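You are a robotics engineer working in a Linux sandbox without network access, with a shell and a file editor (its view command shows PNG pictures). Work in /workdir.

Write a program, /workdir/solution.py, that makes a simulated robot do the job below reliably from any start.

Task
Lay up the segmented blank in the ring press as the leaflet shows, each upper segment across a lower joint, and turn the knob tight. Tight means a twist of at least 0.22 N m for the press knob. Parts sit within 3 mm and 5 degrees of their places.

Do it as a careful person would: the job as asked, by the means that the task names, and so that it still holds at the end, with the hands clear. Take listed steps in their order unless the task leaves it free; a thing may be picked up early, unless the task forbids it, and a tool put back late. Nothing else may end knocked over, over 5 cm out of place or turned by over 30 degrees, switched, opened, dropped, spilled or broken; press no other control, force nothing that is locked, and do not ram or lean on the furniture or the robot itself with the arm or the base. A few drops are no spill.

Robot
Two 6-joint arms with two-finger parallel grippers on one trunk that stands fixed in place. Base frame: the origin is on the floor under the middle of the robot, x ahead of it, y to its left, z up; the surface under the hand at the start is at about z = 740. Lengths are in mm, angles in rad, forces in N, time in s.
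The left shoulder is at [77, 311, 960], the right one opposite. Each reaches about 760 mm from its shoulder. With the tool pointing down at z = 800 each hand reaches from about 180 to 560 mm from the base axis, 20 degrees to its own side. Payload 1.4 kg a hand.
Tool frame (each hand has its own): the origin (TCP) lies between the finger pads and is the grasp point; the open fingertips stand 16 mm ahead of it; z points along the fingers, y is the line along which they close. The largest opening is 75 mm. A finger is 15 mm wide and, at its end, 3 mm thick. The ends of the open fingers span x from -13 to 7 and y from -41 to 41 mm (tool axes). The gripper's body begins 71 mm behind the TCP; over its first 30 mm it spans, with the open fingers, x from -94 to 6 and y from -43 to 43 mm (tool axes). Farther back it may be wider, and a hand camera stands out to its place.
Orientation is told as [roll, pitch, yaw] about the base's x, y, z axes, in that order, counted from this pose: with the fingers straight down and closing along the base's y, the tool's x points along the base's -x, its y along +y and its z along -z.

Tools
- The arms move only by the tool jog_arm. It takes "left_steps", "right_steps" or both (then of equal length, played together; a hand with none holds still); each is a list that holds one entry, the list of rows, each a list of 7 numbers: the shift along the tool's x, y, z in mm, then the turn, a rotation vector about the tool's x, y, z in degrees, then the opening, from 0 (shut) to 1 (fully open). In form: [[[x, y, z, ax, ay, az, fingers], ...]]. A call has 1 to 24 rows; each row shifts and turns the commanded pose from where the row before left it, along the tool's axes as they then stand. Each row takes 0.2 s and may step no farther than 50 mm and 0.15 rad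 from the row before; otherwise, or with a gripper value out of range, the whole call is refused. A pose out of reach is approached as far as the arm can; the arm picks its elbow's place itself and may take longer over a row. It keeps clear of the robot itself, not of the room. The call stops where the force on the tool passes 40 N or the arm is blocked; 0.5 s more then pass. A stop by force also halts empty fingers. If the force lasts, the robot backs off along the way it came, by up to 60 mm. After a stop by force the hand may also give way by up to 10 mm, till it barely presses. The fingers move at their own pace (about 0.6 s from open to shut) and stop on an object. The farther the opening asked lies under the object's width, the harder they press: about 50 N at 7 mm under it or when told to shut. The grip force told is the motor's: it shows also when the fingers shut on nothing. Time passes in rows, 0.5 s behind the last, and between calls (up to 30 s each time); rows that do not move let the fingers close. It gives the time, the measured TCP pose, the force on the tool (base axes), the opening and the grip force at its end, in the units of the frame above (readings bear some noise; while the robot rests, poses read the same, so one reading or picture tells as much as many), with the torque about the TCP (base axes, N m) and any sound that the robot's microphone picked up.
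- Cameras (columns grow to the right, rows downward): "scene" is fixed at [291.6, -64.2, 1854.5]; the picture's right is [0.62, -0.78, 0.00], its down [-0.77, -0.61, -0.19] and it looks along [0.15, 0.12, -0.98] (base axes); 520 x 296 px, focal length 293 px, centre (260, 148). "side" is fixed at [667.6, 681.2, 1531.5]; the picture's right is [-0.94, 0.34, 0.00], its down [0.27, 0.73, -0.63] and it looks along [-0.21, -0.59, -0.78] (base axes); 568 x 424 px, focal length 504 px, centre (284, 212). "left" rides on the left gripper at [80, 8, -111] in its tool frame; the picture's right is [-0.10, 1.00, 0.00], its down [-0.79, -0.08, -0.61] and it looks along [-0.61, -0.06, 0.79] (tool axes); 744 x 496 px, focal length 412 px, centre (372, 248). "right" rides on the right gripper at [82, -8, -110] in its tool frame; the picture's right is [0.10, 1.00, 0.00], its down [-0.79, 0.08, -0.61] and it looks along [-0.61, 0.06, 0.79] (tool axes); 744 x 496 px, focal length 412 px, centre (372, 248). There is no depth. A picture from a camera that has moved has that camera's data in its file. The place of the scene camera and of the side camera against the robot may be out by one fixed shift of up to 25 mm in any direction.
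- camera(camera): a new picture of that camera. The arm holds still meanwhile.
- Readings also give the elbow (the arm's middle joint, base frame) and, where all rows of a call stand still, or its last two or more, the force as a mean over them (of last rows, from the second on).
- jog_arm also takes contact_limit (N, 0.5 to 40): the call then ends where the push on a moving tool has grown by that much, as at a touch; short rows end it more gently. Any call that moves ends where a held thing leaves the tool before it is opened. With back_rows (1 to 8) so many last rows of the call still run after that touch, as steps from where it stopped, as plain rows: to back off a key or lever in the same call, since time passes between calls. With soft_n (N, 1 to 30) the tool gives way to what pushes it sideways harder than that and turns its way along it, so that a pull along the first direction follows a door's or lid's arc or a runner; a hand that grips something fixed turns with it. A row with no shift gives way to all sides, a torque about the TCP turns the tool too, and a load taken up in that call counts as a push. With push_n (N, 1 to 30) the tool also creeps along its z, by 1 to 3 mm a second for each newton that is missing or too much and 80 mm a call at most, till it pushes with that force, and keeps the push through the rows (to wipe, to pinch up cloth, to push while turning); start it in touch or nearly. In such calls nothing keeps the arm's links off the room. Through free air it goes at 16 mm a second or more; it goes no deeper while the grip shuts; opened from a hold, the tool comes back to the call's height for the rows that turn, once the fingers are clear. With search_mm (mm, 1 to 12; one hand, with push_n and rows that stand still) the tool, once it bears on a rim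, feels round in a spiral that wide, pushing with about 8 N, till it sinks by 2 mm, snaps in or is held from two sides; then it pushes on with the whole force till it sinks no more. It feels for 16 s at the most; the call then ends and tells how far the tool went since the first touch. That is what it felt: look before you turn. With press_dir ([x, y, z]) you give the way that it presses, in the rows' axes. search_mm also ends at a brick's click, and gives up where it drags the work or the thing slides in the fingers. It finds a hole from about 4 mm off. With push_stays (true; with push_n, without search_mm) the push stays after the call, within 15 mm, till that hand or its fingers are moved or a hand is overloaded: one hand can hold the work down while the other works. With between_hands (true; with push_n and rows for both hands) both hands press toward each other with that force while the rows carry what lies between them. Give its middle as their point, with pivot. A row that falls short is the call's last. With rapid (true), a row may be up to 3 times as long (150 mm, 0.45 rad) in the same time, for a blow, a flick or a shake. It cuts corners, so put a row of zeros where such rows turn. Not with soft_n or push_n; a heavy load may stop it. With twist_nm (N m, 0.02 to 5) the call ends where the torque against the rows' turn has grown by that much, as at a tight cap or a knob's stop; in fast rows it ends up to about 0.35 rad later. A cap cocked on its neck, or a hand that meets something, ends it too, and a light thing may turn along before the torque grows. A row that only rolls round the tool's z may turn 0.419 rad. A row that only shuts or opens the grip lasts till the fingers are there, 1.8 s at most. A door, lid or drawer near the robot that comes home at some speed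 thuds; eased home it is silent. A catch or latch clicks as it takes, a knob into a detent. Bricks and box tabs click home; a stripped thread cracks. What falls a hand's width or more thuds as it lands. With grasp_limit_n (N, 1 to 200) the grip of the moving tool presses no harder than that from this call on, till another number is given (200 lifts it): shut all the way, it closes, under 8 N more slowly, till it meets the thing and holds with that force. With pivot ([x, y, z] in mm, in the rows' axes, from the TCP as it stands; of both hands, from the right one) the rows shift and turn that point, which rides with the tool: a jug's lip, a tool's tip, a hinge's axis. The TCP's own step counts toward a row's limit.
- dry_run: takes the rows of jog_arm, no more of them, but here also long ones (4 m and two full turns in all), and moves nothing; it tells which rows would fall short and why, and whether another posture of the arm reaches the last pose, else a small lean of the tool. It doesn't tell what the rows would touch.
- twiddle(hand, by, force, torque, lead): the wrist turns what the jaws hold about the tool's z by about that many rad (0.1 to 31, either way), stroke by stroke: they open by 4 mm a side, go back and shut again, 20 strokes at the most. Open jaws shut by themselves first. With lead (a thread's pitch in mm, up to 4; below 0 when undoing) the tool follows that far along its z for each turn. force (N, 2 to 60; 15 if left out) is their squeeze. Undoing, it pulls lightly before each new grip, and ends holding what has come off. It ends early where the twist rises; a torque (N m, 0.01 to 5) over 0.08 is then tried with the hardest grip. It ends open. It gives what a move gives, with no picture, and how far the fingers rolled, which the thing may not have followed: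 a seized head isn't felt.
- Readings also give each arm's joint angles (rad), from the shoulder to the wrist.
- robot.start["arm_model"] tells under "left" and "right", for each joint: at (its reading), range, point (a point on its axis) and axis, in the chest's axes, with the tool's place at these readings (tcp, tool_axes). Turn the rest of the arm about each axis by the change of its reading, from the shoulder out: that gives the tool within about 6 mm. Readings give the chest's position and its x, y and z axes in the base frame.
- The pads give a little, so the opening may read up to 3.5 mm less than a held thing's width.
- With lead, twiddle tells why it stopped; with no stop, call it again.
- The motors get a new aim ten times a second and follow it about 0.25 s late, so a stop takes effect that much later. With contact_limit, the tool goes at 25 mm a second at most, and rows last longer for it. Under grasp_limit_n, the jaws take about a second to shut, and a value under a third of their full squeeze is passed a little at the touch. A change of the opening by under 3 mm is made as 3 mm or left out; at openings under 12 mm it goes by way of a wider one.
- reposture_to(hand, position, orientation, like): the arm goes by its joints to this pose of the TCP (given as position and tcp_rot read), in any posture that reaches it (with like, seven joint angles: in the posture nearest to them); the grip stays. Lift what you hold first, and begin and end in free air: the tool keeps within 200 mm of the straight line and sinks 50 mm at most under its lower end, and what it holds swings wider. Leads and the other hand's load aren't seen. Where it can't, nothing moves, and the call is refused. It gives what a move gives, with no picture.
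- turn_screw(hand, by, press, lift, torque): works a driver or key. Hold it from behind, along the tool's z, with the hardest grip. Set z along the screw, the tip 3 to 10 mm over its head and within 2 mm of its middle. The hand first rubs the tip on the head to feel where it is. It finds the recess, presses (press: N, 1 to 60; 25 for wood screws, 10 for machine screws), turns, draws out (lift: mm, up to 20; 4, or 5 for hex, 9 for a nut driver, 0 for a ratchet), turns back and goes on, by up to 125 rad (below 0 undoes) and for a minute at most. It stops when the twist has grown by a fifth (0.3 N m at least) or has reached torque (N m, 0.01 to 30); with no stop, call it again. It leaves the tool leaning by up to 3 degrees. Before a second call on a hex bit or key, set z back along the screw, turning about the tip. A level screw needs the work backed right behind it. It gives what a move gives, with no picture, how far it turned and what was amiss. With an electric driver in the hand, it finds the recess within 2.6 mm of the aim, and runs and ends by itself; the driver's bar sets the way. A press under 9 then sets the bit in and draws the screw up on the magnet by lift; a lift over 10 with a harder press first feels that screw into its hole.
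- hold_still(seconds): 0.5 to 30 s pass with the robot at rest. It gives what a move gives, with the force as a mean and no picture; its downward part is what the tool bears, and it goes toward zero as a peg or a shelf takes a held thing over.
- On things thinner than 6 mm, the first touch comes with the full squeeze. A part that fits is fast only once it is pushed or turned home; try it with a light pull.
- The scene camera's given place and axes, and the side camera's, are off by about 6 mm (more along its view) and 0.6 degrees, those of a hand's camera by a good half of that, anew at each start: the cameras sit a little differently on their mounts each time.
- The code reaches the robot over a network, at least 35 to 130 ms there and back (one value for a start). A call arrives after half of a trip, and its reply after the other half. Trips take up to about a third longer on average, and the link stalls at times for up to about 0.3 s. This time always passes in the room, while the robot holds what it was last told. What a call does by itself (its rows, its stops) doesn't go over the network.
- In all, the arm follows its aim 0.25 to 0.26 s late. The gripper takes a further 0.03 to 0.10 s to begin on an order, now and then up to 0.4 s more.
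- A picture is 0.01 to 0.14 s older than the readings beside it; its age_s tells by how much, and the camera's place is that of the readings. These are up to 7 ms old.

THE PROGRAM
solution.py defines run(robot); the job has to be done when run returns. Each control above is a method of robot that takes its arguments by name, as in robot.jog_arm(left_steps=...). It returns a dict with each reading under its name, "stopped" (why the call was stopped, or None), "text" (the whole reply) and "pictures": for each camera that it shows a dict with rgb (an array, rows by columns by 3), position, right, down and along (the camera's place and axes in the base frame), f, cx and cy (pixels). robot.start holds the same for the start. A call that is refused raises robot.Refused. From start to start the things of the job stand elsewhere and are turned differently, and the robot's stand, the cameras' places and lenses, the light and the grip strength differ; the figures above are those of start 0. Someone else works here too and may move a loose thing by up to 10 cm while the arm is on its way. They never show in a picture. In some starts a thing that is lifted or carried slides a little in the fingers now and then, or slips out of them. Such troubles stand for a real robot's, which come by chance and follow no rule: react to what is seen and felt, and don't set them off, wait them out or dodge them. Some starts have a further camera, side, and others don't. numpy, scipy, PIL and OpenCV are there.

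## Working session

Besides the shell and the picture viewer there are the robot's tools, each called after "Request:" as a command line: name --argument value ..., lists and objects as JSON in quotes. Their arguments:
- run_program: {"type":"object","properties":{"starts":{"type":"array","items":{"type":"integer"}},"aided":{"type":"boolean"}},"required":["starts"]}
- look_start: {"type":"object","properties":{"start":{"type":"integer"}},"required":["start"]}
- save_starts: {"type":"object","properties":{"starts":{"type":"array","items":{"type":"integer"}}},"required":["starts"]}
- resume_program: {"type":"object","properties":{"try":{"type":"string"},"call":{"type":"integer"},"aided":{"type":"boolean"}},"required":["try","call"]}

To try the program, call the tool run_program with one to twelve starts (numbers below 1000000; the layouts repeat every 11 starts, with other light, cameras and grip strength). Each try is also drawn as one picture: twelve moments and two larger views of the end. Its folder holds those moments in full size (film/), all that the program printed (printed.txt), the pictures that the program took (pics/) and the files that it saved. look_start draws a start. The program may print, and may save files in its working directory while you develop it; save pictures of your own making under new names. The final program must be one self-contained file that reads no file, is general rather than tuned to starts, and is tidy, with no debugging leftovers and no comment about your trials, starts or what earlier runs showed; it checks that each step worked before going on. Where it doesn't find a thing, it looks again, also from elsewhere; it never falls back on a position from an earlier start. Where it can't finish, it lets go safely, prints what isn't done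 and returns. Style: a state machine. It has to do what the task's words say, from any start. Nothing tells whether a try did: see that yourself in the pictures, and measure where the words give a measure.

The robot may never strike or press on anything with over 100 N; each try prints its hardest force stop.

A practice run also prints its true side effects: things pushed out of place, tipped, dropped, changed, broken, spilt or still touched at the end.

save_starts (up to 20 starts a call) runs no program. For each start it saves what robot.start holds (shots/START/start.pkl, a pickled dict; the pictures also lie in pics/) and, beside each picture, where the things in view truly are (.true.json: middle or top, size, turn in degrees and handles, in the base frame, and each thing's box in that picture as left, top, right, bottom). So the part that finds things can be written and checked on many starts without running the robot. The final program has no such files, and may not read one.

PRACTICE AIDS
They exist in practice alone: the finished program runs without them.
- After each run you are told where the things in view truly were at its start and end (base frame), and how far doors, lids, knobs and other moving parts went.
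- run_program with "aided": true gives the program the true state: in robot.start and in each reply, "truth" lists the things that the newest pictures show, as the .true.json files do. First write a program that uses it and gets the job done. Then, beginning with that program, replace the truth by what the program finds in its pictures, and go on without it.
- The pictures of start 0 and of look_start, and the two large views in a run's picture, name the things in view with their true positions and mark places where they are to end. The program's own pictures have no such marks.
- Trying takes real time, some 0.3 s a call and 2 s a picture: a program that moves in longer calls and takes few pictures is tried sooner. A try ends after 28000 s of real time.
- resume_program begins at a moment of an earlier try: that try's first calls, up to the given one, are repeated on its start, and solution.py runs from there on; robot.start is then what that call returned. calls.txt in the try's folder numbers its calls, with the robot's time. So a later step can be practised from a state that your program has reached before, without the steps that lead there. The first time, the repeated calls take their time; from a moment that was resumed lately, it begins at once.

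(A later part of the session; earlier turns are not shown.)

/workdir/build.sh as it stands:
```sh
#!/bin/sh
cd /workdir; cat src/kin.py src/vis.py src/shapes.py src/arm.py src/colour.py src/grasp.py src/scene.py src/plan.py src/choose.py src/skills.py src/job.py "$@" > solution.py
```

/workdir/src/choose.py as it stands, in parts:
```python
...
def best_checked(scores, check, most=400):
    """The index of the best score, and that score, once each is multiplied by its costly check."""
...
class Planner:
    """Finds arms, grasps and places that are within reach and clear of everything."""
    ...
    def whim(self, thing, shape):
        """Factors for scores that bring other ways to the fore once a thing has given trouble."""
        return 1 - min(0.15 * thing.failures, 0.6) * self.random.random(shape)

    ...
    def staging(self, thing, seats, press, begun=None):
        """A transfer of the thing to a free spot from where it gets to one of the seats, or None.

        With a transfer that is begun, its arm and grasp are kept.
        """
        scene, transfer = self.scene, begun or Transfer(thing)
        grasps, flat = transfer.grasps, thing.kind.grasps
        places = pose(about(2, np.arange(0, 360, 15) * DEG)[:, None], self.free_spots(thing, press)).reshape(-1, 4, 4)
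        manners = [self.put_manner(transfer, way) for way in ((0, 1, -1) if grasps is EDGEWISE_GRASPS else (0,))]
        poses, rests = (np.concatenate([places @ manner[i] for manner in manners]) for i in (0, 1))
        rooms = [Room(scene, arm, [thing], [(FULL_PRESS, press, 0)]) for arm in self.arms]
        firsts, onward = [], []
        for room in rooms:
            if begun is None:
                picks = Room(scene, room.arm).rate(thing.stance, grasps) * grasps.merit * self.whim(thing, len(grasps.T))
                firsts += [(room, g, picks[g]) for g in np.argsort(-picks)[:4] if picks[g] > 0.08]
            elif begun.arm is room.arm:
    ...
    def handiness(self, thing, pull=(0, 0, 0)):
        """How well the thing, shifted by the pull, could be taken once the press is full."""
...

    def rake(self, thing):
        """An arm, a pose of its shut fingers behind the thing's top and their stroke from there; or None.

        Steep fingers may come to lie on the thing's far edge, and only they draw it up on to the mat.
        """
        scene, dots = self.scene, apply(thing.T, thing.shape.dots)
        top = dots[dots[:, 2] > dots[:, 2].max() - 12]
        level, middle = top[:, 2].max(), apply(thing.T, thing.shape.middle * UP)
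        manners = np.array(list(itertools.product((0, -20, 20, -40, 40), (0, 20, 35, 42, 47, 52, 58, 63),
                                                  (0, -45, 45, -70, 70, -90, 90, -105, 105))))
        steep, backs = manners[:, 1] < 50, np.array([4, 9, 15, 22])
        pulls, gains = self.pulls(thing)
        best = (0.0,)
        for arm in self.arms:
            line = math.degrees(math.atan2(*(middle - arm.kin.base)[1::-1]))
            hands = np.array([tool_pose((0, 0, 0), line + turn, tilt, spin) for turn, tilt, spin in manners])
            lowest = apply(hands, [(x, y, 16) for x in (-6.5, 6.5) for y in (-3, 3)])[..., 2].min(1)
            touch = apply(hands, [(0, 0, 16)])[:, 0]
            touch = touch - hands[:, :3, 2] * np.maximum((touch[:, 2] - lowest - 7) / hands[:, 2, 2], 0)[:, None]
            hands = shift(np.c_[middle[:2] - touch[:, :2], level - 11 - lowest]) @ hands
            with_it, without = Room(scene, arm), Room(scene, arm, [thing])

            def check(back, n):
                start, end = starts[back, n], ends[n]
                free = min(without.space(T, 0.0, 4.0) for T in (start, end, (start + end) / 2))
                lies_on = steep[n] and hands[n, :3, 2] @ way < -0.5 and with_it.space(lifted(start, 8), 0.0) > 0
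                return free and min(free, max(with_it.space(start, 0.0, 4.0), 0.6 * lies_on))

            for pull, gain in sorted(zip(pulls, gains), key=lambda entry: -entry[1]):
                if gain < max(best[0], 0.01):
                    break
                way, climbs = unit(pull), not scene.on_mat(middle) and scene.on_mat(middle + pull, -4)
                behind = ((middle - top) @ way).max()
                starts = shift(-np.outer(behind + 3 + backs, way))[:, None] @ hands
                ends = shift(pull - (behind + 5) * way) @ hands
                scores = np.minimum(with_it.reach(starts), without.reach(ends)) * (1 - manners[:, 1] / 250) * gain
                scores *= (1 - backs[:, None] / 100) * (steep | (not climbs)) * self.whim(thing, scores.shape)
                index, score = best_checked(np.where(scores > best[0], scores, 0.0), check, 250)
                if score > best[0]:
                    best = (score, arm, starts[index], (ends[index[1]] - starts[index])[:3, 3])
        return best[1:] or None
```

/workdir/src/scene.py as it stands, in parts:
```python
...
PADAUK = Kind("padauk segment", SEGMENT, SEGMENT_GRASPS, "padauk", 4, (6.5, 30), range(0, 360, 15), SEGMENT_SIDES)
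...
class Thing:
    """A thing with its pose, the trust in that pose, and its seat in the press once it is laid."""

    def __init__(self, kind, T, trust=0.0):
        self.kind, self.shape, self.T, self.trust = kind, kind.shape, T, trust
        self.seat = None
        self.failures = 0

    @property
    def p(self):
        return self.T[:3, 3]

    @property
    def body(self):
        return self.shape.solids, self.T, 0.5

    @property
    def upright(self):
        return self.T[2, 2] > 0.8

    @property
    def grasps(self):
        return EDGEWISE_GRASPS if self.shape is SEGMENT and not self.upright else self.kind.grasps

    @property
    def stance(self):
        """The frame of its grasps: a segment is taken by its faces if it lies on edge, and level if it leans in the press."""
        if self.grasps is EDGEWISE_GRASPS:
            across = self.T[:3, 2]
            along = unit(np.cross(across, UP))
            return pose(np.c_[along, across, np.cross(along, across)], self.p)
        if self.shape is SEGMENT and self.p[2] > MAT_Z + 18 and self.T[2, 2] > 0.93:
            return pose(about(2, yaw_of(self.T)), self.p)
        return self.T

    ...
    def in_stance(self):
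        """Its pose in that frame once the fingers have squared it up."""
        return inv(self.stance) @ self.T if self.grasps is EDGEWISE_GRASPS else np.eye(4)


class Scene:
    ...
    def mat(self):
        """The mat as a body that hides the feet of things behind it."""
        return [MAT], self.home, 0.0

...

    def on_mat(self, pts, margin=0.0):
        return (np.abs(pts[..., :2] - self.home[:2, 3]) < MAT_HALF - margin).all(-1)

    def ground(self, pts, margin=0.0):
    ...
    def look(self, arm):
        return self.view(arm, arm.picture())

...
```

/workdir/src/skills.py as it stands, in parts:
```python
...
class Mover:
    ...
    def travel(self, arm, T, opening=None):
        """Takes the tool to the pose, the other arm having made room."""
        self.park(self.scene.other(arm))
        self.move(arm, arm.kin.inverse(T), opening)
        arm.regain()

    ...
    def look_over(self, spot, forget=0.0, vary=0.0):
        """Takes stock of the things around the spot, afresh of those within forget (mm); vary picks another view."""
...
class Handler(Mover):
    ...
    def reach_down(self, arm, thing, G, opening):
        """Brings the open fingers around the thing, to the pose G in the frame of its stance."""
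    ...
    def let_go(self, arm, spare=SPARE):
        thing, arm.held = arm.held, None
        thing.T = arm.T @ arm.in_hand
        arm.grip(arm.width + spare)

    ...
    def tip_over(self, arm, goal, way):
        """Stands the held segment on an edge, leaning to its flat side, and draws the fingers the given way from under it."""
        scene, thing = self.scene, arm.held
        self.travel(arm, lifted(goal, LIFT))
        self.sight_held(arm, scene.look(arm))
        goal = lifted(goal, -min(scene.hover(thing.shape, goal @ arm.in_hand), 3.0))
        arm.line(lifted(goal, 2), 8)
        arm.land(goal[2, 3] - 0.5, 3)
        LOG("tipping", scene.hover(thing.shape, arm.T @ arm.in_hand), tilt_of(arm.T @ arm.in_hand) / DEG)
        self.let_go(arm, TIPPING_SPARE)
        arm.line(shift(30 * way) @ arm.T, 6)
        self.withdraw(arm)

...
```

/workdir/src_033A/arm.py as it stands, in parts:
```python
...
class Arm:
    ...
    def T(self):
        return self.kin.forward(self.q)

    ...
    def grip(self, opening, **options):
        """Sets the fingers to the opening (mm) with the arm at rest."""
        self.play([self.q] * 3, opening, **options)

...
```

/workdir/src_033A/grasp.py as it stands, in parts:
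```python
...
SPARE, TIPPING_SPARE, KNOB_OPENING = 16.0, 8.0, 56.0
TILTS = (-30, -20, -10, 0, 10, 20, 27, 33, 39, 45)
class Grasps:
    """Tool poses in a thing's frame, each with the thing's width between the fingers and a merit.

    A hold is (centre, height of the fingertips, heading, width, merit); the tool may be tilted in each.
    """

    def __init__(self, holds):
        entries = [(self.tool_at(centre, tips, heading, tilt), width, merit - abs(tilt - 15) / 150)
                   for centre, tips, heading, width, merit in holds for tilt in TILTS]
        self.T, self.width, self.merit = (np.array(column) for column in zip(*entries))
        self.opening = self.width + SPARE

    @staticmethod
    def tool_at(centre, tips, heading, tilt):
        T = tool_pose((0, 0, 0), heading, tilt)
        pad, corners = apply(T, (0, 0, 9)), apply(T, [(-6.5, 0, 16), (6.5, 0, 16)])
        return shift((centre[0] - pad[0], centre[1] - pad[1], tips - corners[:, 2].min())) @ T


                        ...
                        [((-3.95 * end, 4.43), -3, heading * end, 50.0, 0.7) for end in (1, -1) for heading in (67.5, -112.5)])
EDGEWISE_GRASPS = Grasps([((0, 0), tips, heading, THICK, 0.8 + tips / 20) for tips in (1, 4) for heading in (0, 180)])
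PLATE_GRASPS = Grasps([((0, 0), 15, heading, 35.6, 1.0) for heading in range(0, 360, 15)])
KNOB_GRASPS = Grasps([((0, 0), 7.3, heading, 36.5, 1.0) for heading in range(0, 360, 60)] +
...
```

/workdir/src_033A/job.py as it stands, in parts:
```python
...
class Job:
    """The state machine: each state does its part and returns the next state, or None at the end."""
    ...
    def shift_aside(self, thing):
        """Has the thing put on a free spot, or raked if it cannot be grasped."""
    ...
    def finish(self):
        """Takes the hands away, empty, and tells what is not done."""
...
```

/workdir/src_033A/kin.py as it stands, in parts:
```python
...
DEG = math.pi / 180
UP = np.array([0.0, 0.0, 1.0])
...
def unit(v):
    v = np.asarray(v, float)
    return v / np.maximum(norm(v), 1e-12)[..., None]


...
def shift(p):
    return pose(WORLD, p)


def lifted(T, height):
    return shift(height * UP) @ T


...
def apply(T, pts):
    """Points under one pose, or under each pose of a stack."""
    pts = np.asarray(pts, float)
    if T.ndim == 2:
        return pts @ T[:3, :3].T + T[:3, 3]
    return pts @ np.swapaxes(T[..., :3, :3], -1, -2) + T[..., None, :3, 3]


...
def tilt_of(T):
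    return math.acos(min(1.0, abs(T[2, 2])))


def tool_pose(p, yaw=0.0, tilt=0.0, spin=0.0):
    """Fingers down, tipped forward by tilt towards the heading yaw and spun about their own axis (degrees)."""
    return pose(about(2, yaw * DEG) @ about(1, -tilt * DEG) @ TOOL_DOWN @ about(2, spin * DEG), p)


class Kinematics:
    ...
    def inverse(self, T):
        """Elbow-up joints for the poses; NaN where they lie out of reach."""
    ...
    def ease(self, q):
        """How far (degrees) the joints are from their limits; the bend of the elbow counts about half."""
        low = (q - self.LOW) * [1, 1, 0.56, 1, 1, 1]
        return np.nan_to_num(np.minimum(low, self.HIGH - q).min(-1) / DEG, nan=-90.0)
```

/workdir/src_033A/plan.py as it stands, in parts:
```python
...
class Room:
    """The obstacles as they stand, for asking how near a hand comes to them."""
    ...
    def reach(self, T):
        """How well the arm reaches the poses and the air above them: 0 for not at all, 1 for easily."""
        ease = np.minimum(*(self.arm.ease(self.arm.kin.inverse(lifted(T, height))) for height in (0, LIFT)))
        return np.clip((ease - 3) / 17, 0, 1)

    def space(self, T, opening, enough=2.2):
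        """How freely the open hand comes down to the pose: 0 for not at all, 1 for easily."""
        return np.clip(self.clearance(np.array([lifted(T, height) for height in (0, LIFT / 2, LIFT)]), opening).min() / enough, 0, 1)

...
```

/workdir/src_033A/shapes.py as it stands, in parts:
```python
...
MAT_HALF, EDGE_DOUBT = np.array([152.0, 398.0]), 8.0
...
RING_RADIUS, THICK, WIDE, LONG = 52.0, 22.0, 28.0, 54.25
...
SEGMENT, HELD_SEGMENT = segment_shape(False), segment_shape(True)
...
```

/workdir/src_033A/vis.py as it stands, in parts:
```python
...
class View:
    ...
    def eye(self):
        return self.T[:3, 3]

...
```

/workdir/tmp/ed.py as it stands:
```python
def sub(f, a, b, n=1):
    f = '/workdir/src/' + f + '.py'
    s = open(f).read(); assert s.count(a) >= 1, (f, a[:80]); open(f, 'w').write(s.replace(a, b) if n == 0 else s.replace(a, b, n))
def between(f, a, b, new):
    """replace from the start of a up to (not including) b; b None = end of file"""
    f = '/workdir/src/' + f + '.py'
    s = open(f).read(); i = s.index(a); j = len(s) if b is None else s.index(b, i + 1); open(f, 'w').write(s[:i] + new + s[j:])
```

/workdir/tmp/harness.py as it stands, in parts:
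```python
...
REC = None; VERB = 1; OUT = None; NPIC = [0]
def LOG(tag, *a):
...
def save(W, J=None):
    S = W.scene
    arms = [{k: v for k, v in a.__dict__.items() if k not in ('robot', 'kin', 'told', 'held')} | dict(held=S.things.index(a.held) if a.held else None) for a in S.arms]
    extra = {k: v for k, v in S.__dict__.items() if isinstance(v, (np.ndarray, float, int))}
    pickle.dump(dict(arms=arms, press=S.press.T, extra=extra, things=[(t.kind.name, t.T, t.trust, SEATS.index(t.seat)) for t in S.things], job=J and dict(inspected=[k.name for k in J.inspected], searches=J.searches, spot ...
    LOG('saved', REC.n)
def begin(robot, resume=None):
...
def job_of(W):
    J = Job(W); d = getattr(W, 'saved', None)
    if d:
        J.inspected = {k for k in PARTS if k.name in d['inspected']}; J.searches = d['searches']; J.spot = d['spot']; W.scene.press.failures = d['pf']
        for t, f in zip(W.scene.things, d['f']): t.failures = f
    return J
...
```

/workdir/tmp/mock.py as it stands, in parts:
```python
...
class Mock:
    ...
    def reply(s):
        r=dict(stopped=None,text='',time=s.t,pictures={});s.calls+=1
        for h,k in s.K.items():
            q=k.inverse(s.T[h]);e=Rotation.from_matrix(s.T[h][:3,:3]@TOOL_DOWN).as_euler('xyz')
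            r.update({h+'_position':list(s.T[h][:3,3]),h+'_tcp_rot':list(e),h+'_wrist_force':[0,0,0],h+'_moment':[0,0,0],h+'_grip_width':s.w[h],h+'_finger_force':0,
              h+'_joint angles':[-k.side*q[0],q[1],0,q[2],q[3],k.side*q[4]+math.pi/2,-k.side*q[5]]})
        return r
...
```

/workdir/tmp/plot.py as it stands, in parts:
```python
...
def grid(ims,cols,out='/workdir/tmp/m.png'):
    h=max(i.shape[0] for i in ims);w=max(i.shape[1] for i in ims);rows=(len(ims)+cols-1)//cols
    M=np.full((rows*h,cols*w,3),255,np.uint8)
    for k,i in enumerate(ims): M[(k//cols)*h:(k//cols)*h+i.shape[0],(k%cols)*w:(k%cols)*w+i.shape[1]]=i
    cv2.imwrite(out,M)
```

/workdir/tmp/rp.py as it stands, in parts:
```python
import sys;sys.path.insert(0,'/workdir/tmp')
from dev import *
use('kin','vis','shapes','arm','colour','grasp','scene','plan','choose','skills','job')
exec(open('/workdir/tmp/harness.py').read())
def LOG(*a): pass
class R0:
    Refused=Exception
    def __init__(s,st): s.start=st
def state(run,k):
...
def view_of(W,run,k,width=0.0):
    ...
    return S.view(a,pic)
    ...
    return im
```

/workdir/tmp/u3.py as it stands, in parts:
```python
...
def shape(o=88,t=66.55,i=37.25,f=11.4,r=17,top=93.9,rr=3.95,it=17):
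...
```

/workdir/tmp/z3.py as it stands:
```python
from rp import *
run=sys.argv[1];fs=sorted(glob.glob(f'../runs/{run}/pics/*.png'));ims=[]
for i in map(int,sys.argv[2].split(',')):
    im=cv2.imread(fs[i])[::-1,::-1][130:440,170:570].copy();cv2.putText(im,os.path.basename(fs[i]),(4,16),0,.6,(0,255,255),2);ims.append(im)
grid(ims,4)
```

Request:
resume_program --try "035_start41" --call 229

```text
start 41: the program ran to its end; ended at 477 s after 25 calls; force stops 0; side effects: none; picture: runs/036_start41/film.png
truly, at the start (base frame, mm): ring press middle [570.0, -50.0, 796.0], turned -90.0 degrees; walnut segment middle [434.0, -9.0, 760.0], turned -101.0 degrees; walnut segment middle [339.0, 91.0, 751.0], turned 126.0 degrees; walnut segment middle [348.0, 303.0, 751.0], turned 25.0 degrees; walnut segment middle [459.0, 374.0, 754.0], turned -4.0 degrees; walnut segment middle [525.0, -205.0, 760.0], turned -90.0 degrees; walnut segment middle [393.0, -122.0, 751.0], turned 110.0 degrees; walnut segment middle [294.0, -342.0, 751.0], turned 107.0 degrees; walnut segment middle [464.0, -441.0, 760.0], turned 102.0 degrees; maple segment middle [698.0, 91.0, 760.0], turned -76.0 degrees; maple segment middle [578.0, 111.0, 760.0], turned 39.0 degrees; maple segment middle [557.0, 204.0, 760.0], turned -18.0 degrees; maple segment middle [621.0, 323.0, 760.0], turned 140.0 degrees; padauk segment middle [740.0, -106.0, 754.0], turned -91.0 degrees; padauk segment middle [689.0, -217.0, 760.0], turned 80.0 degrees; padauk segment middle [525.0, -290.0, 760.0], turned -90.0 degrees
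truly, at the end (base frame, mm): ring press middle [492.0, -73.0, 796.0], turned -89.0 degrees; walnut segment middle [336.0, -10.0, 751.0], turned -104.0 degrees; walnut segment middle [339.0, 91.0, 751.0], turned 126.0 degrees; walnut segment middle [348.0, 303.0, 751.0], turned 25.0 degrees; walnut segment middle [475.0, 192.0, 760.0], turned 33.0 degrees; walnut segment middle [525.0, -205.0, 760.0], turned -90.0 degrees; walnut segment middle [336.0, -109.0, 751.0], turned 135.0 degrees; walnut segment middle [294.0, -342.0, 751.0], turned 107.0 degrees; walnut segment middle [464.0, -441.0, 760.0], turned 101.0 degrees; maple segment middle [494.0, 105.0, 760.0], turned -31.0 degrees; maple segment middle [578.0, 111.0, 760.0], turned 39.0 degrees; maple segment middle [557.0, 204.0, 760.0], turned -18.0 degrees; maple segment middle [621.0, 323.0, 760.0], turned 140.0 degrees; padauk segment middle [736.0, -215.0, 754.0], turned -90.0 degrees; padauk segment middle [593.0, -207.0, 760.0], turned 60.0 degrees; padauk segment middle [525.0, -290.0, 760.0], turned -90.0 degrees
6 [ 761.9 -213.7  766.3] [5.4, 0.5, -1.2]
12 [ 756.2 -214.7  768. ] [-4.4, -0.6, 1.3]
18 [ 750.6 -215.5  768. ] [1.5, 0.3, -1.4]
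24 [ 744.2 -215.2  768. ] [0.2, 1.1, -0.4]
30 [ 738.5 -215.2  767.8] [3.5, 0.1, -1.1]
36 [ 730.9 -216.2  765.5] [4.8, -0.1, -0.3]
42 [ 723.7 -215.2  764.3] [4.0, 0.6, 0.3]
48 [ 718.1 -215.6  762.9] [4.0, 0.3, -2.0]
54 [ 711.7 -215.5  762.8] [0.1, -0.9, -0.3]
```

```bash
cd /workdir/tmp; python3 z3.py 036_start41 1,2,3,4,5,6,7,8,9,10,11,12
```

```text
(no output)
```

View /workdir/tmp/m.png

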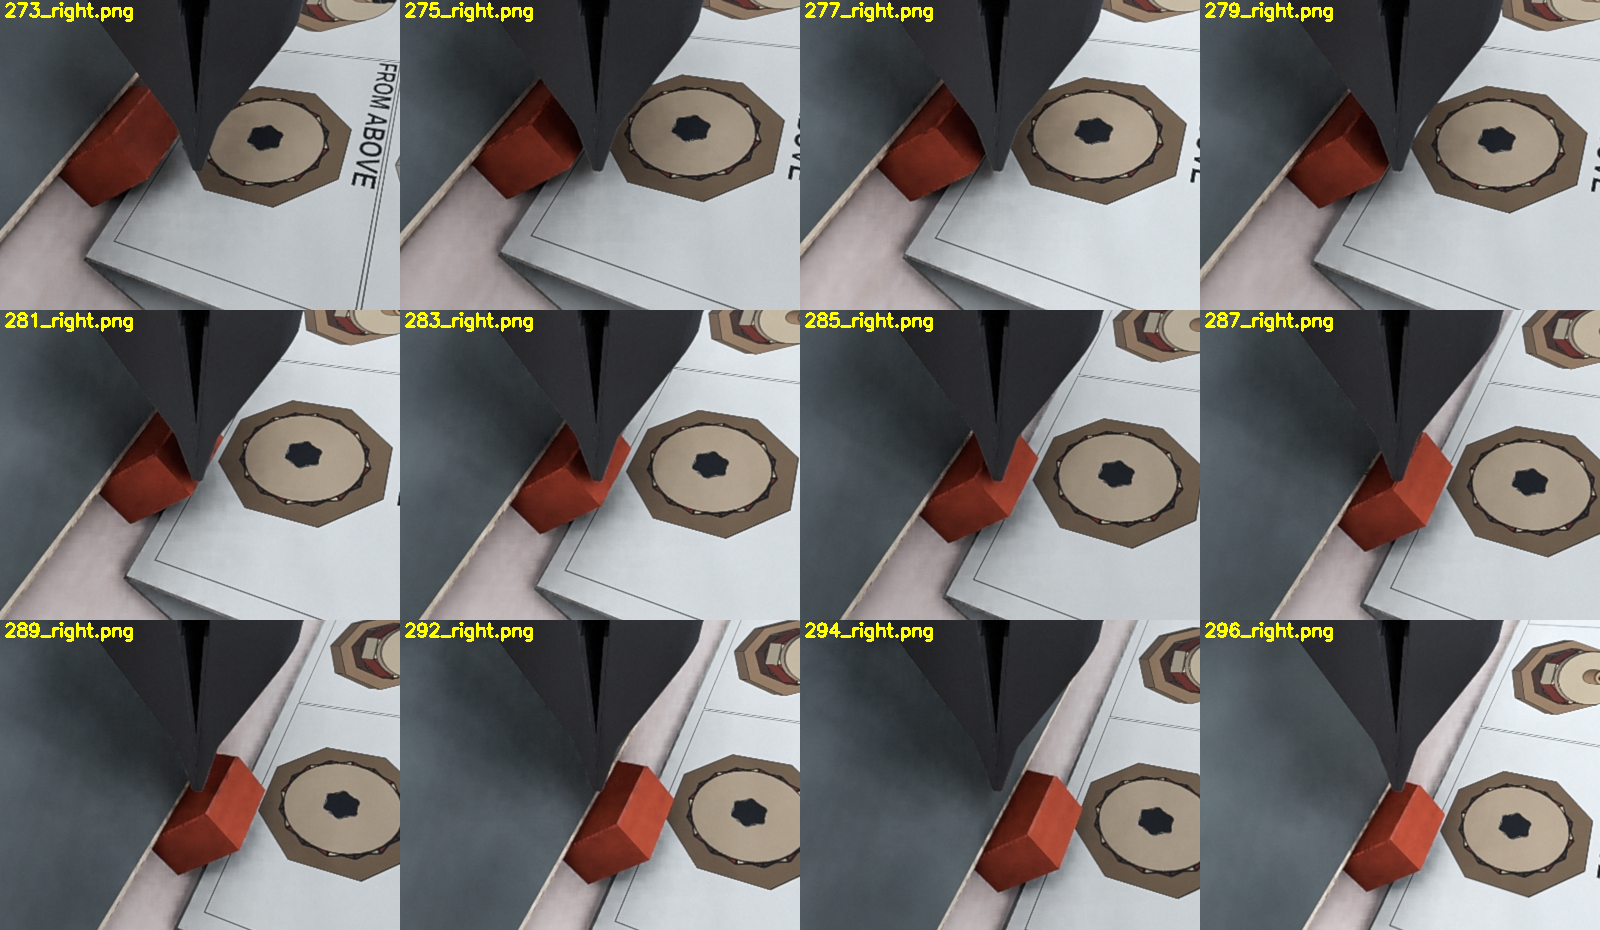

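```bash
cd /workdir/tmp && grep -n "EDGEWISE" ../src/*.py lm.py | cut -c1-170; python3 - <<'E'
from ed import *
sub('grasp','''    A hold is (centre, height of the fingertips, heading, width, merit); the tool may be tilted in each.''','''    A hold is (centre, height of the fingertips, heading, width, merit), and then its tilts if they are not the usual ones.''')
sub('grasp','''for centre, tips, heading, width, merit in holds for tilt in TILTS]''','''for centre, tips, heading, width, merit, *tilts in holds for tilt in tilts or TILTS]''')
sub('grasp','''EDGEWISE_GRASPS = Grasps([((0, 0), tips, heading, THICK, 0.8 + tips / 20) for tips in (1, 4) for heading in (0, 180)])
''','''# A segment on edge is taken by its faces; one that stands on its outer side also by its ends, which reaches farther.
BY_FACES = [((0, 0), tips, heading, THICK, 0.8 + tips / 20) for tips in (1, 4) for heading in (0, 180)]
BY_ENDS = [((0, -5 * way), 5, 90 * way, 38.5, 0.7, 42, 47, 50, 52) for way in (1, -1)]
EDGEWISE_GRASPS, STANDING_GRASPS = Grasps(BY_FACES), Grasps(BY_FACES + BY_ENDS)
''')
sub('scene','''    @property
    def grasps(self):
        return EDGEWISE_GRASPS if self.shape is SEGMENT and not self.upright else self.kind.grasps
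''','''    @property
    def on_edge(self):
        return self.shape is SEGMENT and not self.upright

    @property
    def grasps(self):
        if self.on_edge:
            return STANDING_GRASPS if self.T[2, 1] < -0.9 else EDGEWISE_GRASPS
        return self.kind.grasps
''')
sub('scene','''a segment is taken by its faces if it lies on edge, and level if it leans in the press."""
        if self.grasps is EDGEWISE_GRASPS:''','''level for a segment on edge or one that leans in the press."""
        if self.on_edge:''')
sub('scene','if self.grasps is EDGEWISE_GRASPS else np.eye(4)','if self.on_edge else np.eye(4)')
sub('choose','((0, 1, -1) if grasps is EDGEWISE_GRASPS else (0,))','((0,) if grasps is flat else (0, 1, -1))')
sub('skills','self.let_go(arm, TIPPING_SPARE)','self.let_go(arm, TIPPING_SPARE if arm.width < WIDE else SPARE + 4)')
between('choose','    def rake(self, thing):',None,'''    def rake(self, thing):
        """An arm, a pose of its shut fingers behind the thing's top and their stroke from there; or None.

        Only steep fingers draw a thing up on to the mat.
        """
        scene, dots = self.scene, apply(thing.T, thing.shape.dots)
        top = dots[dots[:, 2] > dots[:, 2].max() - 12]
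        level, middle = top[:, 2].max(), apply(thing.T, thing.shape.middle * UP)
        manners = np.array(list(itertools.product((0, -20, 20, -40, 40), (0, 20, 35, 45, 52, 58, 63),
                                                  (0, -45, 45, -70, 70, -90, 90, -105, 105))))
        steep, backs = manners[:, 1] + np.abs(manners[:, 2]) / 7 < 50, np.array([4, 9, 15, 22])
        pulls, gains = self.pulls(thing)
        best = (0.0,)
        for arm in self.arms:
            line = math.degrees(math.atan2(*(middle - arm.kin.base)[1::-1]))
            hands = np.array([tool_pose((0, 0, 0), line + turn, tilt, spin) for turn, tilt, spin in manners])
            lowest = apply(hands, [(x, y, 16) for x in (-6.5, 6.5) for y in (-3, 3)])[..., 2].min(1)
            touch = apply(hands, [(0, 0, 16)])[:, 0]
            touch -= hands[:, :3, 2] * np.maximum((touch[:, 2] - lowest - 7 * thing.upright) / hands[:, 2, 2], 0)[:, None]
            hands = shift(np.c_[middle[:2] - touch[:, :2], level - 11 - lowest]) @ hands
            with_it, without = Room(scene, arm), Room(scene, arm, [thing])
            for pull, gain in sorted(zip(pulls, gains), key=lambda entry: -entry[1]):
                if gain < max(best[0], 0.01):
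                    break
                way = unit(pull)
                behind = ((middle - top) @ way).max()
                starts = shift(-np.outer(behind + 3 + backs, way))[:, None] @ hands
                ends = shift(pull - (behind + 5) * way) @ hands
                scores = np.minimum(with_it.reach(starts), without.reach(ends)) * (1 - manners[:, 1] / 250) * gain
                scores *= (1 - backs[:, None] / 100) * self.whim(thing, scores.shape)
                if scene.off_mat(middle) > 0 and scene.off_mat(middle + pull) < min(scene.off_mat(middle) - 8, 14):
                    scores *= steep
                index, score = best_checked(np.where(scores > best[0], scores, 0.0), lambda b, n: min(
                    with_it.space(starts[b, n], 0.0, 4.0), without.space(ends[n], 0.0, 4.0),
                    without.space((starts[b, n] + ends[n]) / 2, 0.0, 4.0)), 250)
                if score > best[0]:
                    best = (score, arm, starts[index], (ends[index[1]] - starts[index])[:3, 3])
        return best[1:] or None
''')
sub('scene','''    def on_mat(self, pts, margin=0.0):
        return (np.abs(pts[..., :2] - self.home[:2, 3]) < MAT_HALF - margin).all(-1)
''','''    def off_mat(self, pts):
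        """How far the points are beyond the mat's edge."""
        return (np.abs(pts[..., :2] - self.home[:2, 3]) - MAT_HALF).max(-1)

    def on_mat(self, pts, margin=0.0):
        return self.off_mat(pts) < -margin
''')
E
cat > z1.py <<'E'
from rp import *
W=state('034_start41',186);S=W.scene;P=Planner(S);J=Job(W)
t=max([t for t in S.things if t.kind is PADAUK],key=lambda t:t.p[0]);T0=t.T
for dx in (0,4,8):
  for dy in (0,-50,-80,-110,-180):
    t.T=shift((dx,dy,0))@T0;t0=time.time()
    s=J.staging(t)
    r=None if s else P.rake(t)
    print(t.p,round(P.handiness(t),2),s and ('stage',s.grasp,s.T[:3,3].round(),round(tilt_of(s.T)/DEG)),r and (apply(r[1],(0,0,16)).round(),r[2].round(),round(tilt_of(r[1])/DEG),round(float(Room(S,r[0]).reach(r[1])),2)),round(time.time()-t0,1))
E
python3 z1.py 2>&1 | sed 's/np.int64//g; s/np.float64//g; s/array//g' | cut -c1-330
```

```text
../src/choose.py:146:        manners = [self.put_manner(transfer, way) for way in ((0, 1, -1) if grasps is EDGEWISE_GRASPS else (0,))]
../src/grasp.py:30:EDGEWISE_GRASPS = Grasps([((0, 0), tips, heading, THICK, 0.8 + tips / 20) for tips in (1, 4) for heading in (0, 180)])
../src/scene.py:78:        return EDGEWISE_GRASPS if self.shape is SEGMENT and not self.upright else self.kind.grasps
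../src/scene.py:83:        if self.grasps is EDGEWISE_GRASPS:
../src/scene.py:94:        return inv(self.stance) @ self.T if self.grasps is EDGEWISE_GRASPS else np.eye(4)
[ 741.4 -104.6  753.5] 0.0 None (([741., -67., 762.]), ([  0., -63.,   0.]), 63, 0.95) 0.3
[ 741.4 -154.6  753.5] 0.03 None (([ 741., -123.,  760.]), ([  0., -82.,   0.]), 58, 1.0) 0.3
[ 741.4 -184.6  753.5] 0.0 None (([ 741., -153.,  761.]), ([  0., -82.,   0.]), 58, 1.0) 0.3
[ 741.4 -214.6  753.5] 0.0 None (([ 741., -183.,  760.]), ([  0., -37.,   0.]), 52, 1.0) 0.3
[ 741.4 -284.6  753.5] 0.77 ('stage', (46), ([ 476., -338.,  765.]), 57) None 0.2
[ 745.4 -104.6  753.5] 0.0 None (([745., -67., 762.]), ([  0., -88.,   0.]), 63, 0.87) 0.3
[ 745.4 -154.6  753.5] 0.0 None (([ 745., -123.,  762.]), ([  0., -82.,   0.]), 63, 1.0) 0.3
[ 745.4 -184.6  753.5] 0.0 None (([ 745., -153.,  761.]), ([  0., -82.,   0.]), 58, 0.96) 0.3
[ 745.4 -214.6  753.5] 0.0 None (([ 745., -183.,  761.]), ([  0., -57.,   0.]), 58, 1.0) 0.4
[ 745.4 -284.6  753.5] 0.67 ('stage', (46), ([ 476., -338.,  765.]), 57) None 0.2
[ 749.4 -104.6  753.5] 0.0 None (([749., -67., 762.]), ([  0., -88.,   0.]), 63, 0.78) 0.3
[ 749.4 -154.6  753.5] 0.0 None (([ 749., -123.,  762.]), ([  0., -82.,   0.]), 63, 0.94) 0.3
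[ 749.4 -184.6  753.5] 0.0 None (([ 749., -153.,  760.]), ([  0., -82.,   0.]), 58, 1.0) 0.3
[ 749.4 -214.6  753.5] 0.0 None (([ 749., -183.,  760.]), ([  0., -57.,   0.]), 58, 1.0) 0.3
[ 749.4 -284.6  753.5] 0.55 ('stage', (46), ([ 476., -338.,  765.]), 57) None 0.2
```

```bash
cd /workdir; cat > tmp/res.py <<'E'
RESUME='/workdir/runs/035_start41/state229.pkl'
def run(robot):
    W = begin(robot, RESUME); J = job_of(W); S = W.scene
    for n in range(5):
        far = [t for t in S.things if t.kind is PADAUK and (t.p[0] > 660 or not t.upright)]
        if not far: break
        t = max(far, key=lambda t: t.p[0]); save(W, J); t.failures = 1
        try:
            st = J.shift_aside(t)
            while st != J.choose: st = st()
        except Trouble as e:
            LOG('TROUBLE', e)
            if not isinstance(e, Misjudged):
                st = J.recover
                while st != J.choose: st = st()
    save(W, J); J.finish()
E
./build.sh tmp/harness.py tmp/res.py
```

```text
(no output)
```

Request:
resume_program --try "035_start41" --call 229

```text
start 41: the program ran to its end; ended at 567 s after 65 calls; force stops 0; side effects: none; picture: runs/037_start41/film.png
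truly, at the start (base frame, mm): ring press middle [570.0, -50.0, 796.0], turned -90.0 degrees; walnut segment middle [434.0, -9.0, 760.0], turned -101.0 degrees; walnut segment middle [339.0, 91.0, 751.0], turned 126.0 degrees; walnut segment middle [348.0, 303.0, 751.0], turned 25.0 degrees; walnut segment middle [459.0, 374.0, 754.0], turned -4.0 degrees; walnut segment middle [525.0, -205.0, 760.0], turned -90.0 degrees; walnut segment middle [393.0, -122.0, 751.0], turned 110.0 degrees; walnut segment middle [294.0, -342.0, 751.0], turned 107.0 degrees; walnut segment middle [464.0, -441.0, 760.0], turned 102.0 degrees; maple segment middle [698.0, 91.0, 760.0], turned -76.0 degrees; maple segment middle [578.0, 111.0, 760.0], turned 39.0 degrees; maple segment middle [557.0, 204.0, 760.0], turned -18.0 degrees; maple segment middle [621.0, 323.0, 760.0], turned 140.0 degrees; padauk segment middle [740.0, -106.0, 754.0], turned -91.0 degrees; padauk segment middle [689.0, -217.0, 760.0], turned 80.0 degrees; padauk segment middle [525.0, -290.0, 760.0], turned -90.0 degrees
truly, at the end (base frame, mm): ring press middle [492.0, -73.0, 796.0], turned -89.0 degrees; walnut segment middle [336.0, -10.0, 751.0], turned -104.0 degrees; walnut segment middle [339.0, 91.0, 751.0], turned 126.0 degrees; walnut segment middle [348.0, 303.0, 751.0], turned 25.0 degrees; walnut segment middle [475.0, 192.0, 760.0], turned 33.0 degrees; walnut segment middle [525.0, -205.0, 760.0], turned -90.0 degrees; walnut segment middle [336.0, -109.0, 751.0], turned 135.0 degrees; walnut segment middle [294.0, -342.0, 751.0], turned 107.0 degrees; walnut segment middle [464.0, -441.0, 760.0], turned 101.0 degrees; maple segment middle [494.0, 105.0, 760.0], turned -31.0 degrees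; maple segment middle [578.0, 111.0, 760.0], turned 39.0 degrees; maple segment middle [557.0, 204.0, 760.0], turned -18.0 degrees; maple segment middle [621.0, 323.0, 760.0], turned 140.0 degrees; padauk segment middle [748.0, -242.0, 754.0], turned -89.0 degrees; padauk segment middle [593.0, -207.0, 760.0], turned 60.0 degrees; padauk segment middle [525.0, -290.0, 760.0], turned -90.0 degrees
[256 493s] TROUBLE the fingers missed the padauk segment
[271 517s] TROUBLE the fingers missed the padauk segment
[286 546s] TROUBLE the fingers missed the padauk segment
Not done: the work took too many steps. Not laid: walnut segment, walnut segment, walnut segment, walnut segment, walnut segment, walnut segment, walnut segment, walnut segment, maple segment, maple segment, maple segment, maple segment, padauk segment, padauk segment, padauk segment, padauk segment, plate, knob. The knob is not known to be tight.
```

```bash
cd /workdir && grep -v -E "state |saved|press q" runs/037_start41/log.txt | cut -c1-130 | head -50; cd tmp;  python3 z3.py 037_start41 1,2,3,4,5,6,7,8,9,10,11,12
```

```text
[229 443s] RAKE pad [ 742. -212.  753.] 88 right [  0. -37.] 52
[232 448s] afresh 0.61 0.58
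[232 448s] refit q0.61 s0.71 d[-3.1 -3.9  1.2  3.   1.4  0.5]
[234 452s] RAKING [ 0.4 -0.7  1.1]
[239 460s]   NOW (array([  0.6, -11. ,   0.5]), 87)
[239 460s] RAKE pad [ 743. -223.  754.] 87 right [  0. -37.] 58
[242 468s] afresh 0.62 0.63
[242 468s] refit q0.62 s0.58 d[ 3.4  3.2 -5.1 -0.5  0.9 -0.2]
[243 471s] RAKING [ 0.3 -2.   1.7]
[248 480s]   NOW (array([  5.1, -19.1,  -0.4]), 88)
[248 480s] pick pad [ 748. -242.  753.] right 46 None
[251 485s] refit q0.85 s0.65 d[-0.9  1.  -1.9 -0.1  0.7  0.1]
[255 491s] at grasp [-2.4 -0.8 -1.8 -0.  -0.6  0.2]
[256 493s] width 0.00
[256 493s] TROUBLE the fingers missed the padauk segment
[262 503s] pick pad [ 749. -242.  753.] right 46 None
[265 510s] refit q0.86 s0.66 d[ 1.3  1.3 -1.9  0.3 -0.1 -0. ]
[270 516s] at grasp [-0.8 -0.  -1.5 -0.7 -0.4  0.1]
[271 517s] width 0.00
[271 517s] TROUBLE the fingers missed the padauk segment
[277 529s] pick pad [ 754. -241.  754.] right 46 None
[280 536s] refit q0.84 s0.68 d[ 2.   1.2  0.2  0.9 -4.1 -0.7]
[285 544s] at grasp [-4.4 -0.2 -3.  -0.1 -1.   0. ]
[286 546s] width 0.00
[286 546s] TROUBLE the fingers missed the padauk segment
```

View /workdir/tmp/m.png

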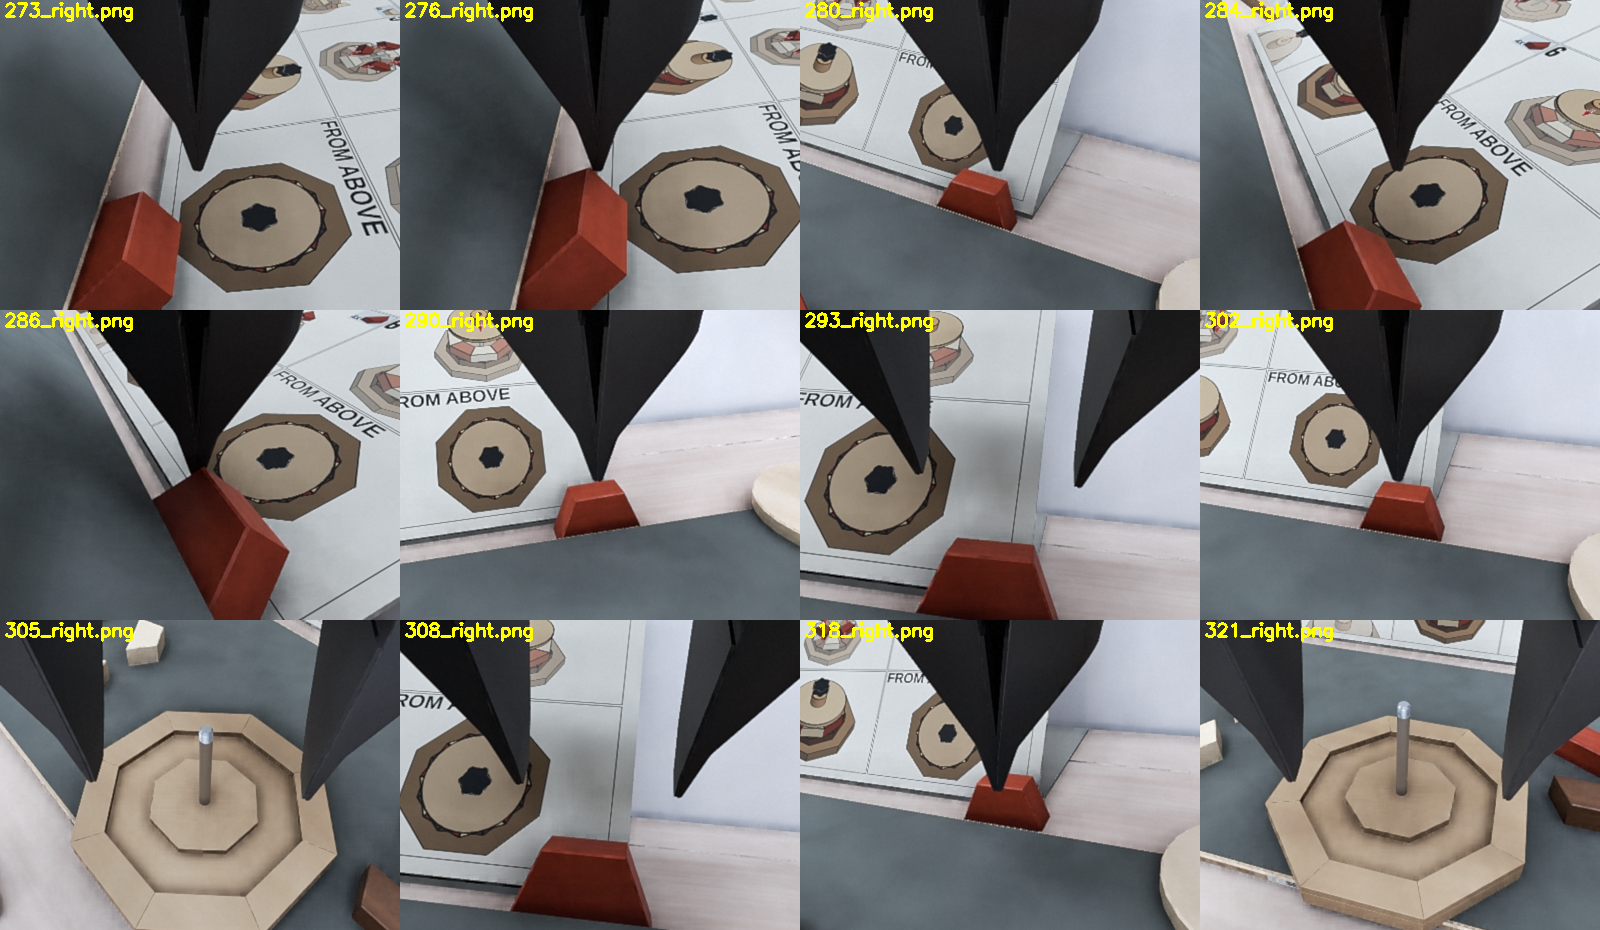

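```bash
cd /workdir; cat > tmp/res.py <<'E'
RESUME='/workdir/runs/035_start41/state229.pkl'
def run(robot):
    W = begin(robot, RESUME); J = job_of(W); S = W.scene
    for n in range(3):
        t = max([t for t in S.things if t.kind is PADAUK], key=lambda t: t.p[0]); save(W, J); t.failures = 1
        st = J.shift_aside(t)
        if st == J.pick: break
        st()
    tr = J.transfer; arm = tr.arm; G = t.grasps.T[tr.grasp]
    G = lifted(shift(3 * unit(G[:3, 2] * (1, 1, 0))) @ G, -2)
    W.reach_down(arm, t, G, 56.0); S.look(arm)
    def note(tag): print(tag, REC.t, arm.width, REC.reply['right_finger_force'], apply(arm.T, (0, 0, 16)))
    note('down'); arm.grip(0.0, grasp_limit_n=3); note('grip'); S.look(arm)
    T = arm.T
    arm.line(lifted(T, 13), 7); note('lift'); S.look(arm)
    arm.line(shift((-65, 0, 13)) @ T, 14); note('back'); S.look(arm)
    for _ in range(3): arm.grip(0.0); note('wait')
    S.look(arm); arm.line(shift((-65, 0, 9)) @ T); arm.grip(60.0, grasp_limit_n=200); arm.line(lifted(arm.T, 25)); S.look(arm)
E
./build.sh tmp/harness.py tmp/res.py
```

```text
(no output)
```

Request:
resume_program --try "035_start41" --call 229

```text
start 41: the program crashed; ended at 477 s after 21 calls; force stops 0; side effects: none; picture: runs/038_start41/film.png
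truly, at the start (base frame, mm): ring press middle [570.0, -50.0, 796.0], turned -90.0 degrees; walnut segment middle [434.0, -9.0, 760.0], turned -101.0 degrees; walnut segment middle [339.0, 91.0, 751.0], turned 126.0 degrees; walnut segment middle [348.0, 303.0, 751.0], turned 25.0 degrees; walnut segment middle [459.0, 374.0, 754.0], turned -4.0 degrees; walnut segment middle [525.0, -205.0, 760.0], turned -90.0 degrees; walnut segment middle [393.0, -122.0, 751.0], turned 110.0 degrees; walnut segment middle [294.0, -342.0, 751.0], turned 107.0 degrees; walnut segment middle [464.0, -441.0, 760.0], turned 102.0 degrees; maple segment middle [698.0, 91.0, 760.0], turned -76.0 degrees; maple segment middle [578.0, 111.0, 760.0], turned 39.0 degrees; maple segment middle [557.0, 204.0, 760.0], turned -18.0 degrees; maple segment middle [621.0, 323.0, 760.0], turned 140.0 degrees; padauk segment middle [740.0, -106.0, 754.0], turned -91.0 degrees; padauk segment middle [689.0, -217.0, 760.0], turned 80.0 degrees; padauk segment middle [525.0, -290.0, 760.0], turned -90.0 degrees
truly, at the end (base frame, mm): ring press middle [492.0, -73.0, 796.0], turned -89.0 degrees; walnut segment middle [336.0, -10.0, 751.0], turned -104.0 degrees; walnut segment middle [339.0, 91.0, 751.0], turned 126.0 degrees; walnut segment middle [348.0, 303.0, 751.0], turned 25.0 degrees; walnut segment middle [475.0, 192.0, 760.0], turned 33.0 degrees; walnut segment middle [525.0, -205.0, 760.0], turned -90.0 degrees; walnut segment middle [336.0, -109.0, 751.0], turned 135.0 degrees; walnut segment middle [294.0, -342.0, 751.0], turned 107.0 degrees; walnut segment middle [464.0, -441.0, 760.0], turned 101.0 degrees; maple segment middle [494.0, 105.0, 760.0], turned -31.0 degrees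; maple segment middle [578.0, 111.0, 760.0], turned 39.0 degrees; maple segment middle [557.0, 204.0, 760.0], turned -18.0 degrees; maple segment middle [621.0, 323.0, 760.0], turned 140.0 degrees; padauk segment middle [739.0, -239.0, 754.0], turned -87.0 degrees; padauk segment middle [593.0, -207.0, 760.0], turned 60.0 degrees; padauk segment middle [525.0, -290.0, 760.0], turned -90.0 degrees
down 473.2 55.6 0.2 [ 752.9 -233.9  765.5]
grip 474.7 37.7 0.1 [ 753.4 -234.   765.7]
Traceback (most recent call last):
  File "solution.py", line 2794, in run
    arm.line(lifted(T, 13), 7); note('lift'); S.look(arm)
    ~~~~~~~~^^^^^^^^^^^^^^^^^^
  File "solution.py", line 731, in line
    self.trace([nudged(start, whole * i / n) for i in range(1, n + 1)], step)
    ~~~~~~~~~~^^^^^^^^^^^^^^^^^^^^^^^^^^^^^^^^^^^^^^^^^^^^^^^^^^^^^^^^^^^^^^^
  File "solution.py", line 724, in trace
    self.follow(qs, step, **options)
    ~~~~~~~~~~~^^^^^^^^^^^^^^^^^^^^^
  File "solution.py", line 713, in follow
    self.play([*aims, aims[-1], aims[-1], path[-1]], opening, **options)
    ~~~~~~~~~^^^^^^^^^^^^^^^^^^^^^^^^^^^^^^^^^^^^^^^^^^^^^^^^^^^^^^^^^^^
  File "solution.py", line 668, in play
    raise Stopped(f"the {self.name} arm stopped: {reply['stopped']}")
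<run_path>.Stopped: the right arm stopped: stopped in row 5 (right hand): the held thing left the tool; the commanded pose is now the measured one
```

```bash
cd /workdir && grep -v -E "state |saved|press q" runs/038_start41/log.txt | cut -c1-130 | head -50; cd tmp; python3 - <<'E'
from rp import *
fs=sorted(glob.glob(f'../runs/038_start41/pics/*.png'));ims=[]
for f in fs[-3:]:
    im=cv2.resize(cv2.imread(f)[::-1,::-1][190:440,220:520],None,fx=1.7,fy=1.7,interpolation=cv2.INTER_CUBIC);cv2.putText(im,os.path.basename(f),(4,16),0,.6,(0,255,255),2);ims.append(im)
grid(ims,3)
E
```

```text
[229 443s] RAKE pad [ 742. -212.  753.] 88 right [  0. -37.] 52
[232 448s] afresh 0.56 0.57
[232 448s] refit q0.56 s0.69 d[ 2.2  1.9 -3.7 -0.2  3.3  0.6]
[233 451s] RAKING [-0.1 -1.6  0.6]
[238 459s]   NOW (array([  5.1, -23.5,   0.1]), 87)
[241 466s] refit q0.85 s0.64 d[ 1.6  1.2 -1.5  0.6 -0.9  0.1]
[246 473s] at grasp [-5.  -0.8 -2.1  0.1 -1.   0.2]
```

View /workdir/tmp/m.png

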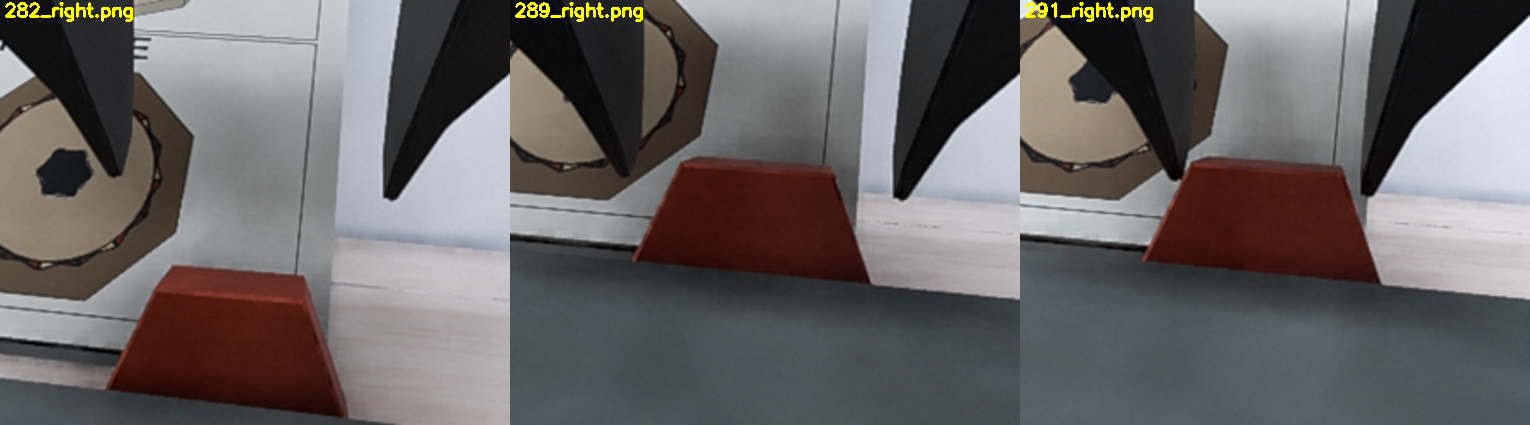

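```bash
cd /workdir; cat > tmp/res.py <<'E'
RESUME='/workdir/runs/035_start41/state229.pkl'
def run(robot):
    W = begin(robot, RESUME); J = job_of(W); S = W.scene; arm = S.arms[1]
    def far(): return max([t for t in S.things if t.kind is PADAUK], key=lambda t: t.p[0])
    def hand(tip, tilt, spin):
        T = tool_pose((0, 0, 0), math.degrees(math.atan2(*(tip - arm.kin.base)[1::-1])), tilt, spin)
        return shift(tip - apply(T, (0, 0, 16))) @ T
    t = far()
    W.rake(t, arm, hand(t.p + (-3, 36, 6), 58, -80), np.array([0, -95, 0.0])); W.look_over(t.p, 30); t = far(); print('after side', t.p, t.T[:3, 2])
    W.rake(t, arm, hand(t.p + (24, 0, 6), 56, -85), np.array([-40, 0, 0.0])); W.look_over(t.p, 30); t = far(); print('after drag', t.p, t.T[:3, 2])
    if t.upright: return
    for tilt in (42, 43, 44, 45, 46, 47, 48):
        T = hand(t.p + (11 + 8, 0, 4), tilt, -85)
        if arm.ease(arm.kin.inverse(T)) > 3: break
    print('tilt', tilt, arm.kin.inverse(T) / DEG)
    W.travel(arm, lifted(T, 26), 0.0); S.look(arm)
    arm.line(T, 7); S.look(arm); print(0, apply(arm.T, (0, 0, 16)))
    for d in range(6, 50, 7):
        arm.line(shift((-d, 0, 0)) @ T, 4); S.look(arm)
        print(d, apply(arm.T, (0, 0, 16)))
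    arm.line(lifted(arm.T, 25)); S.look(arm)
E
./build.sh tmp/harness.py tmp/res.py
```

```text
(no output)
```

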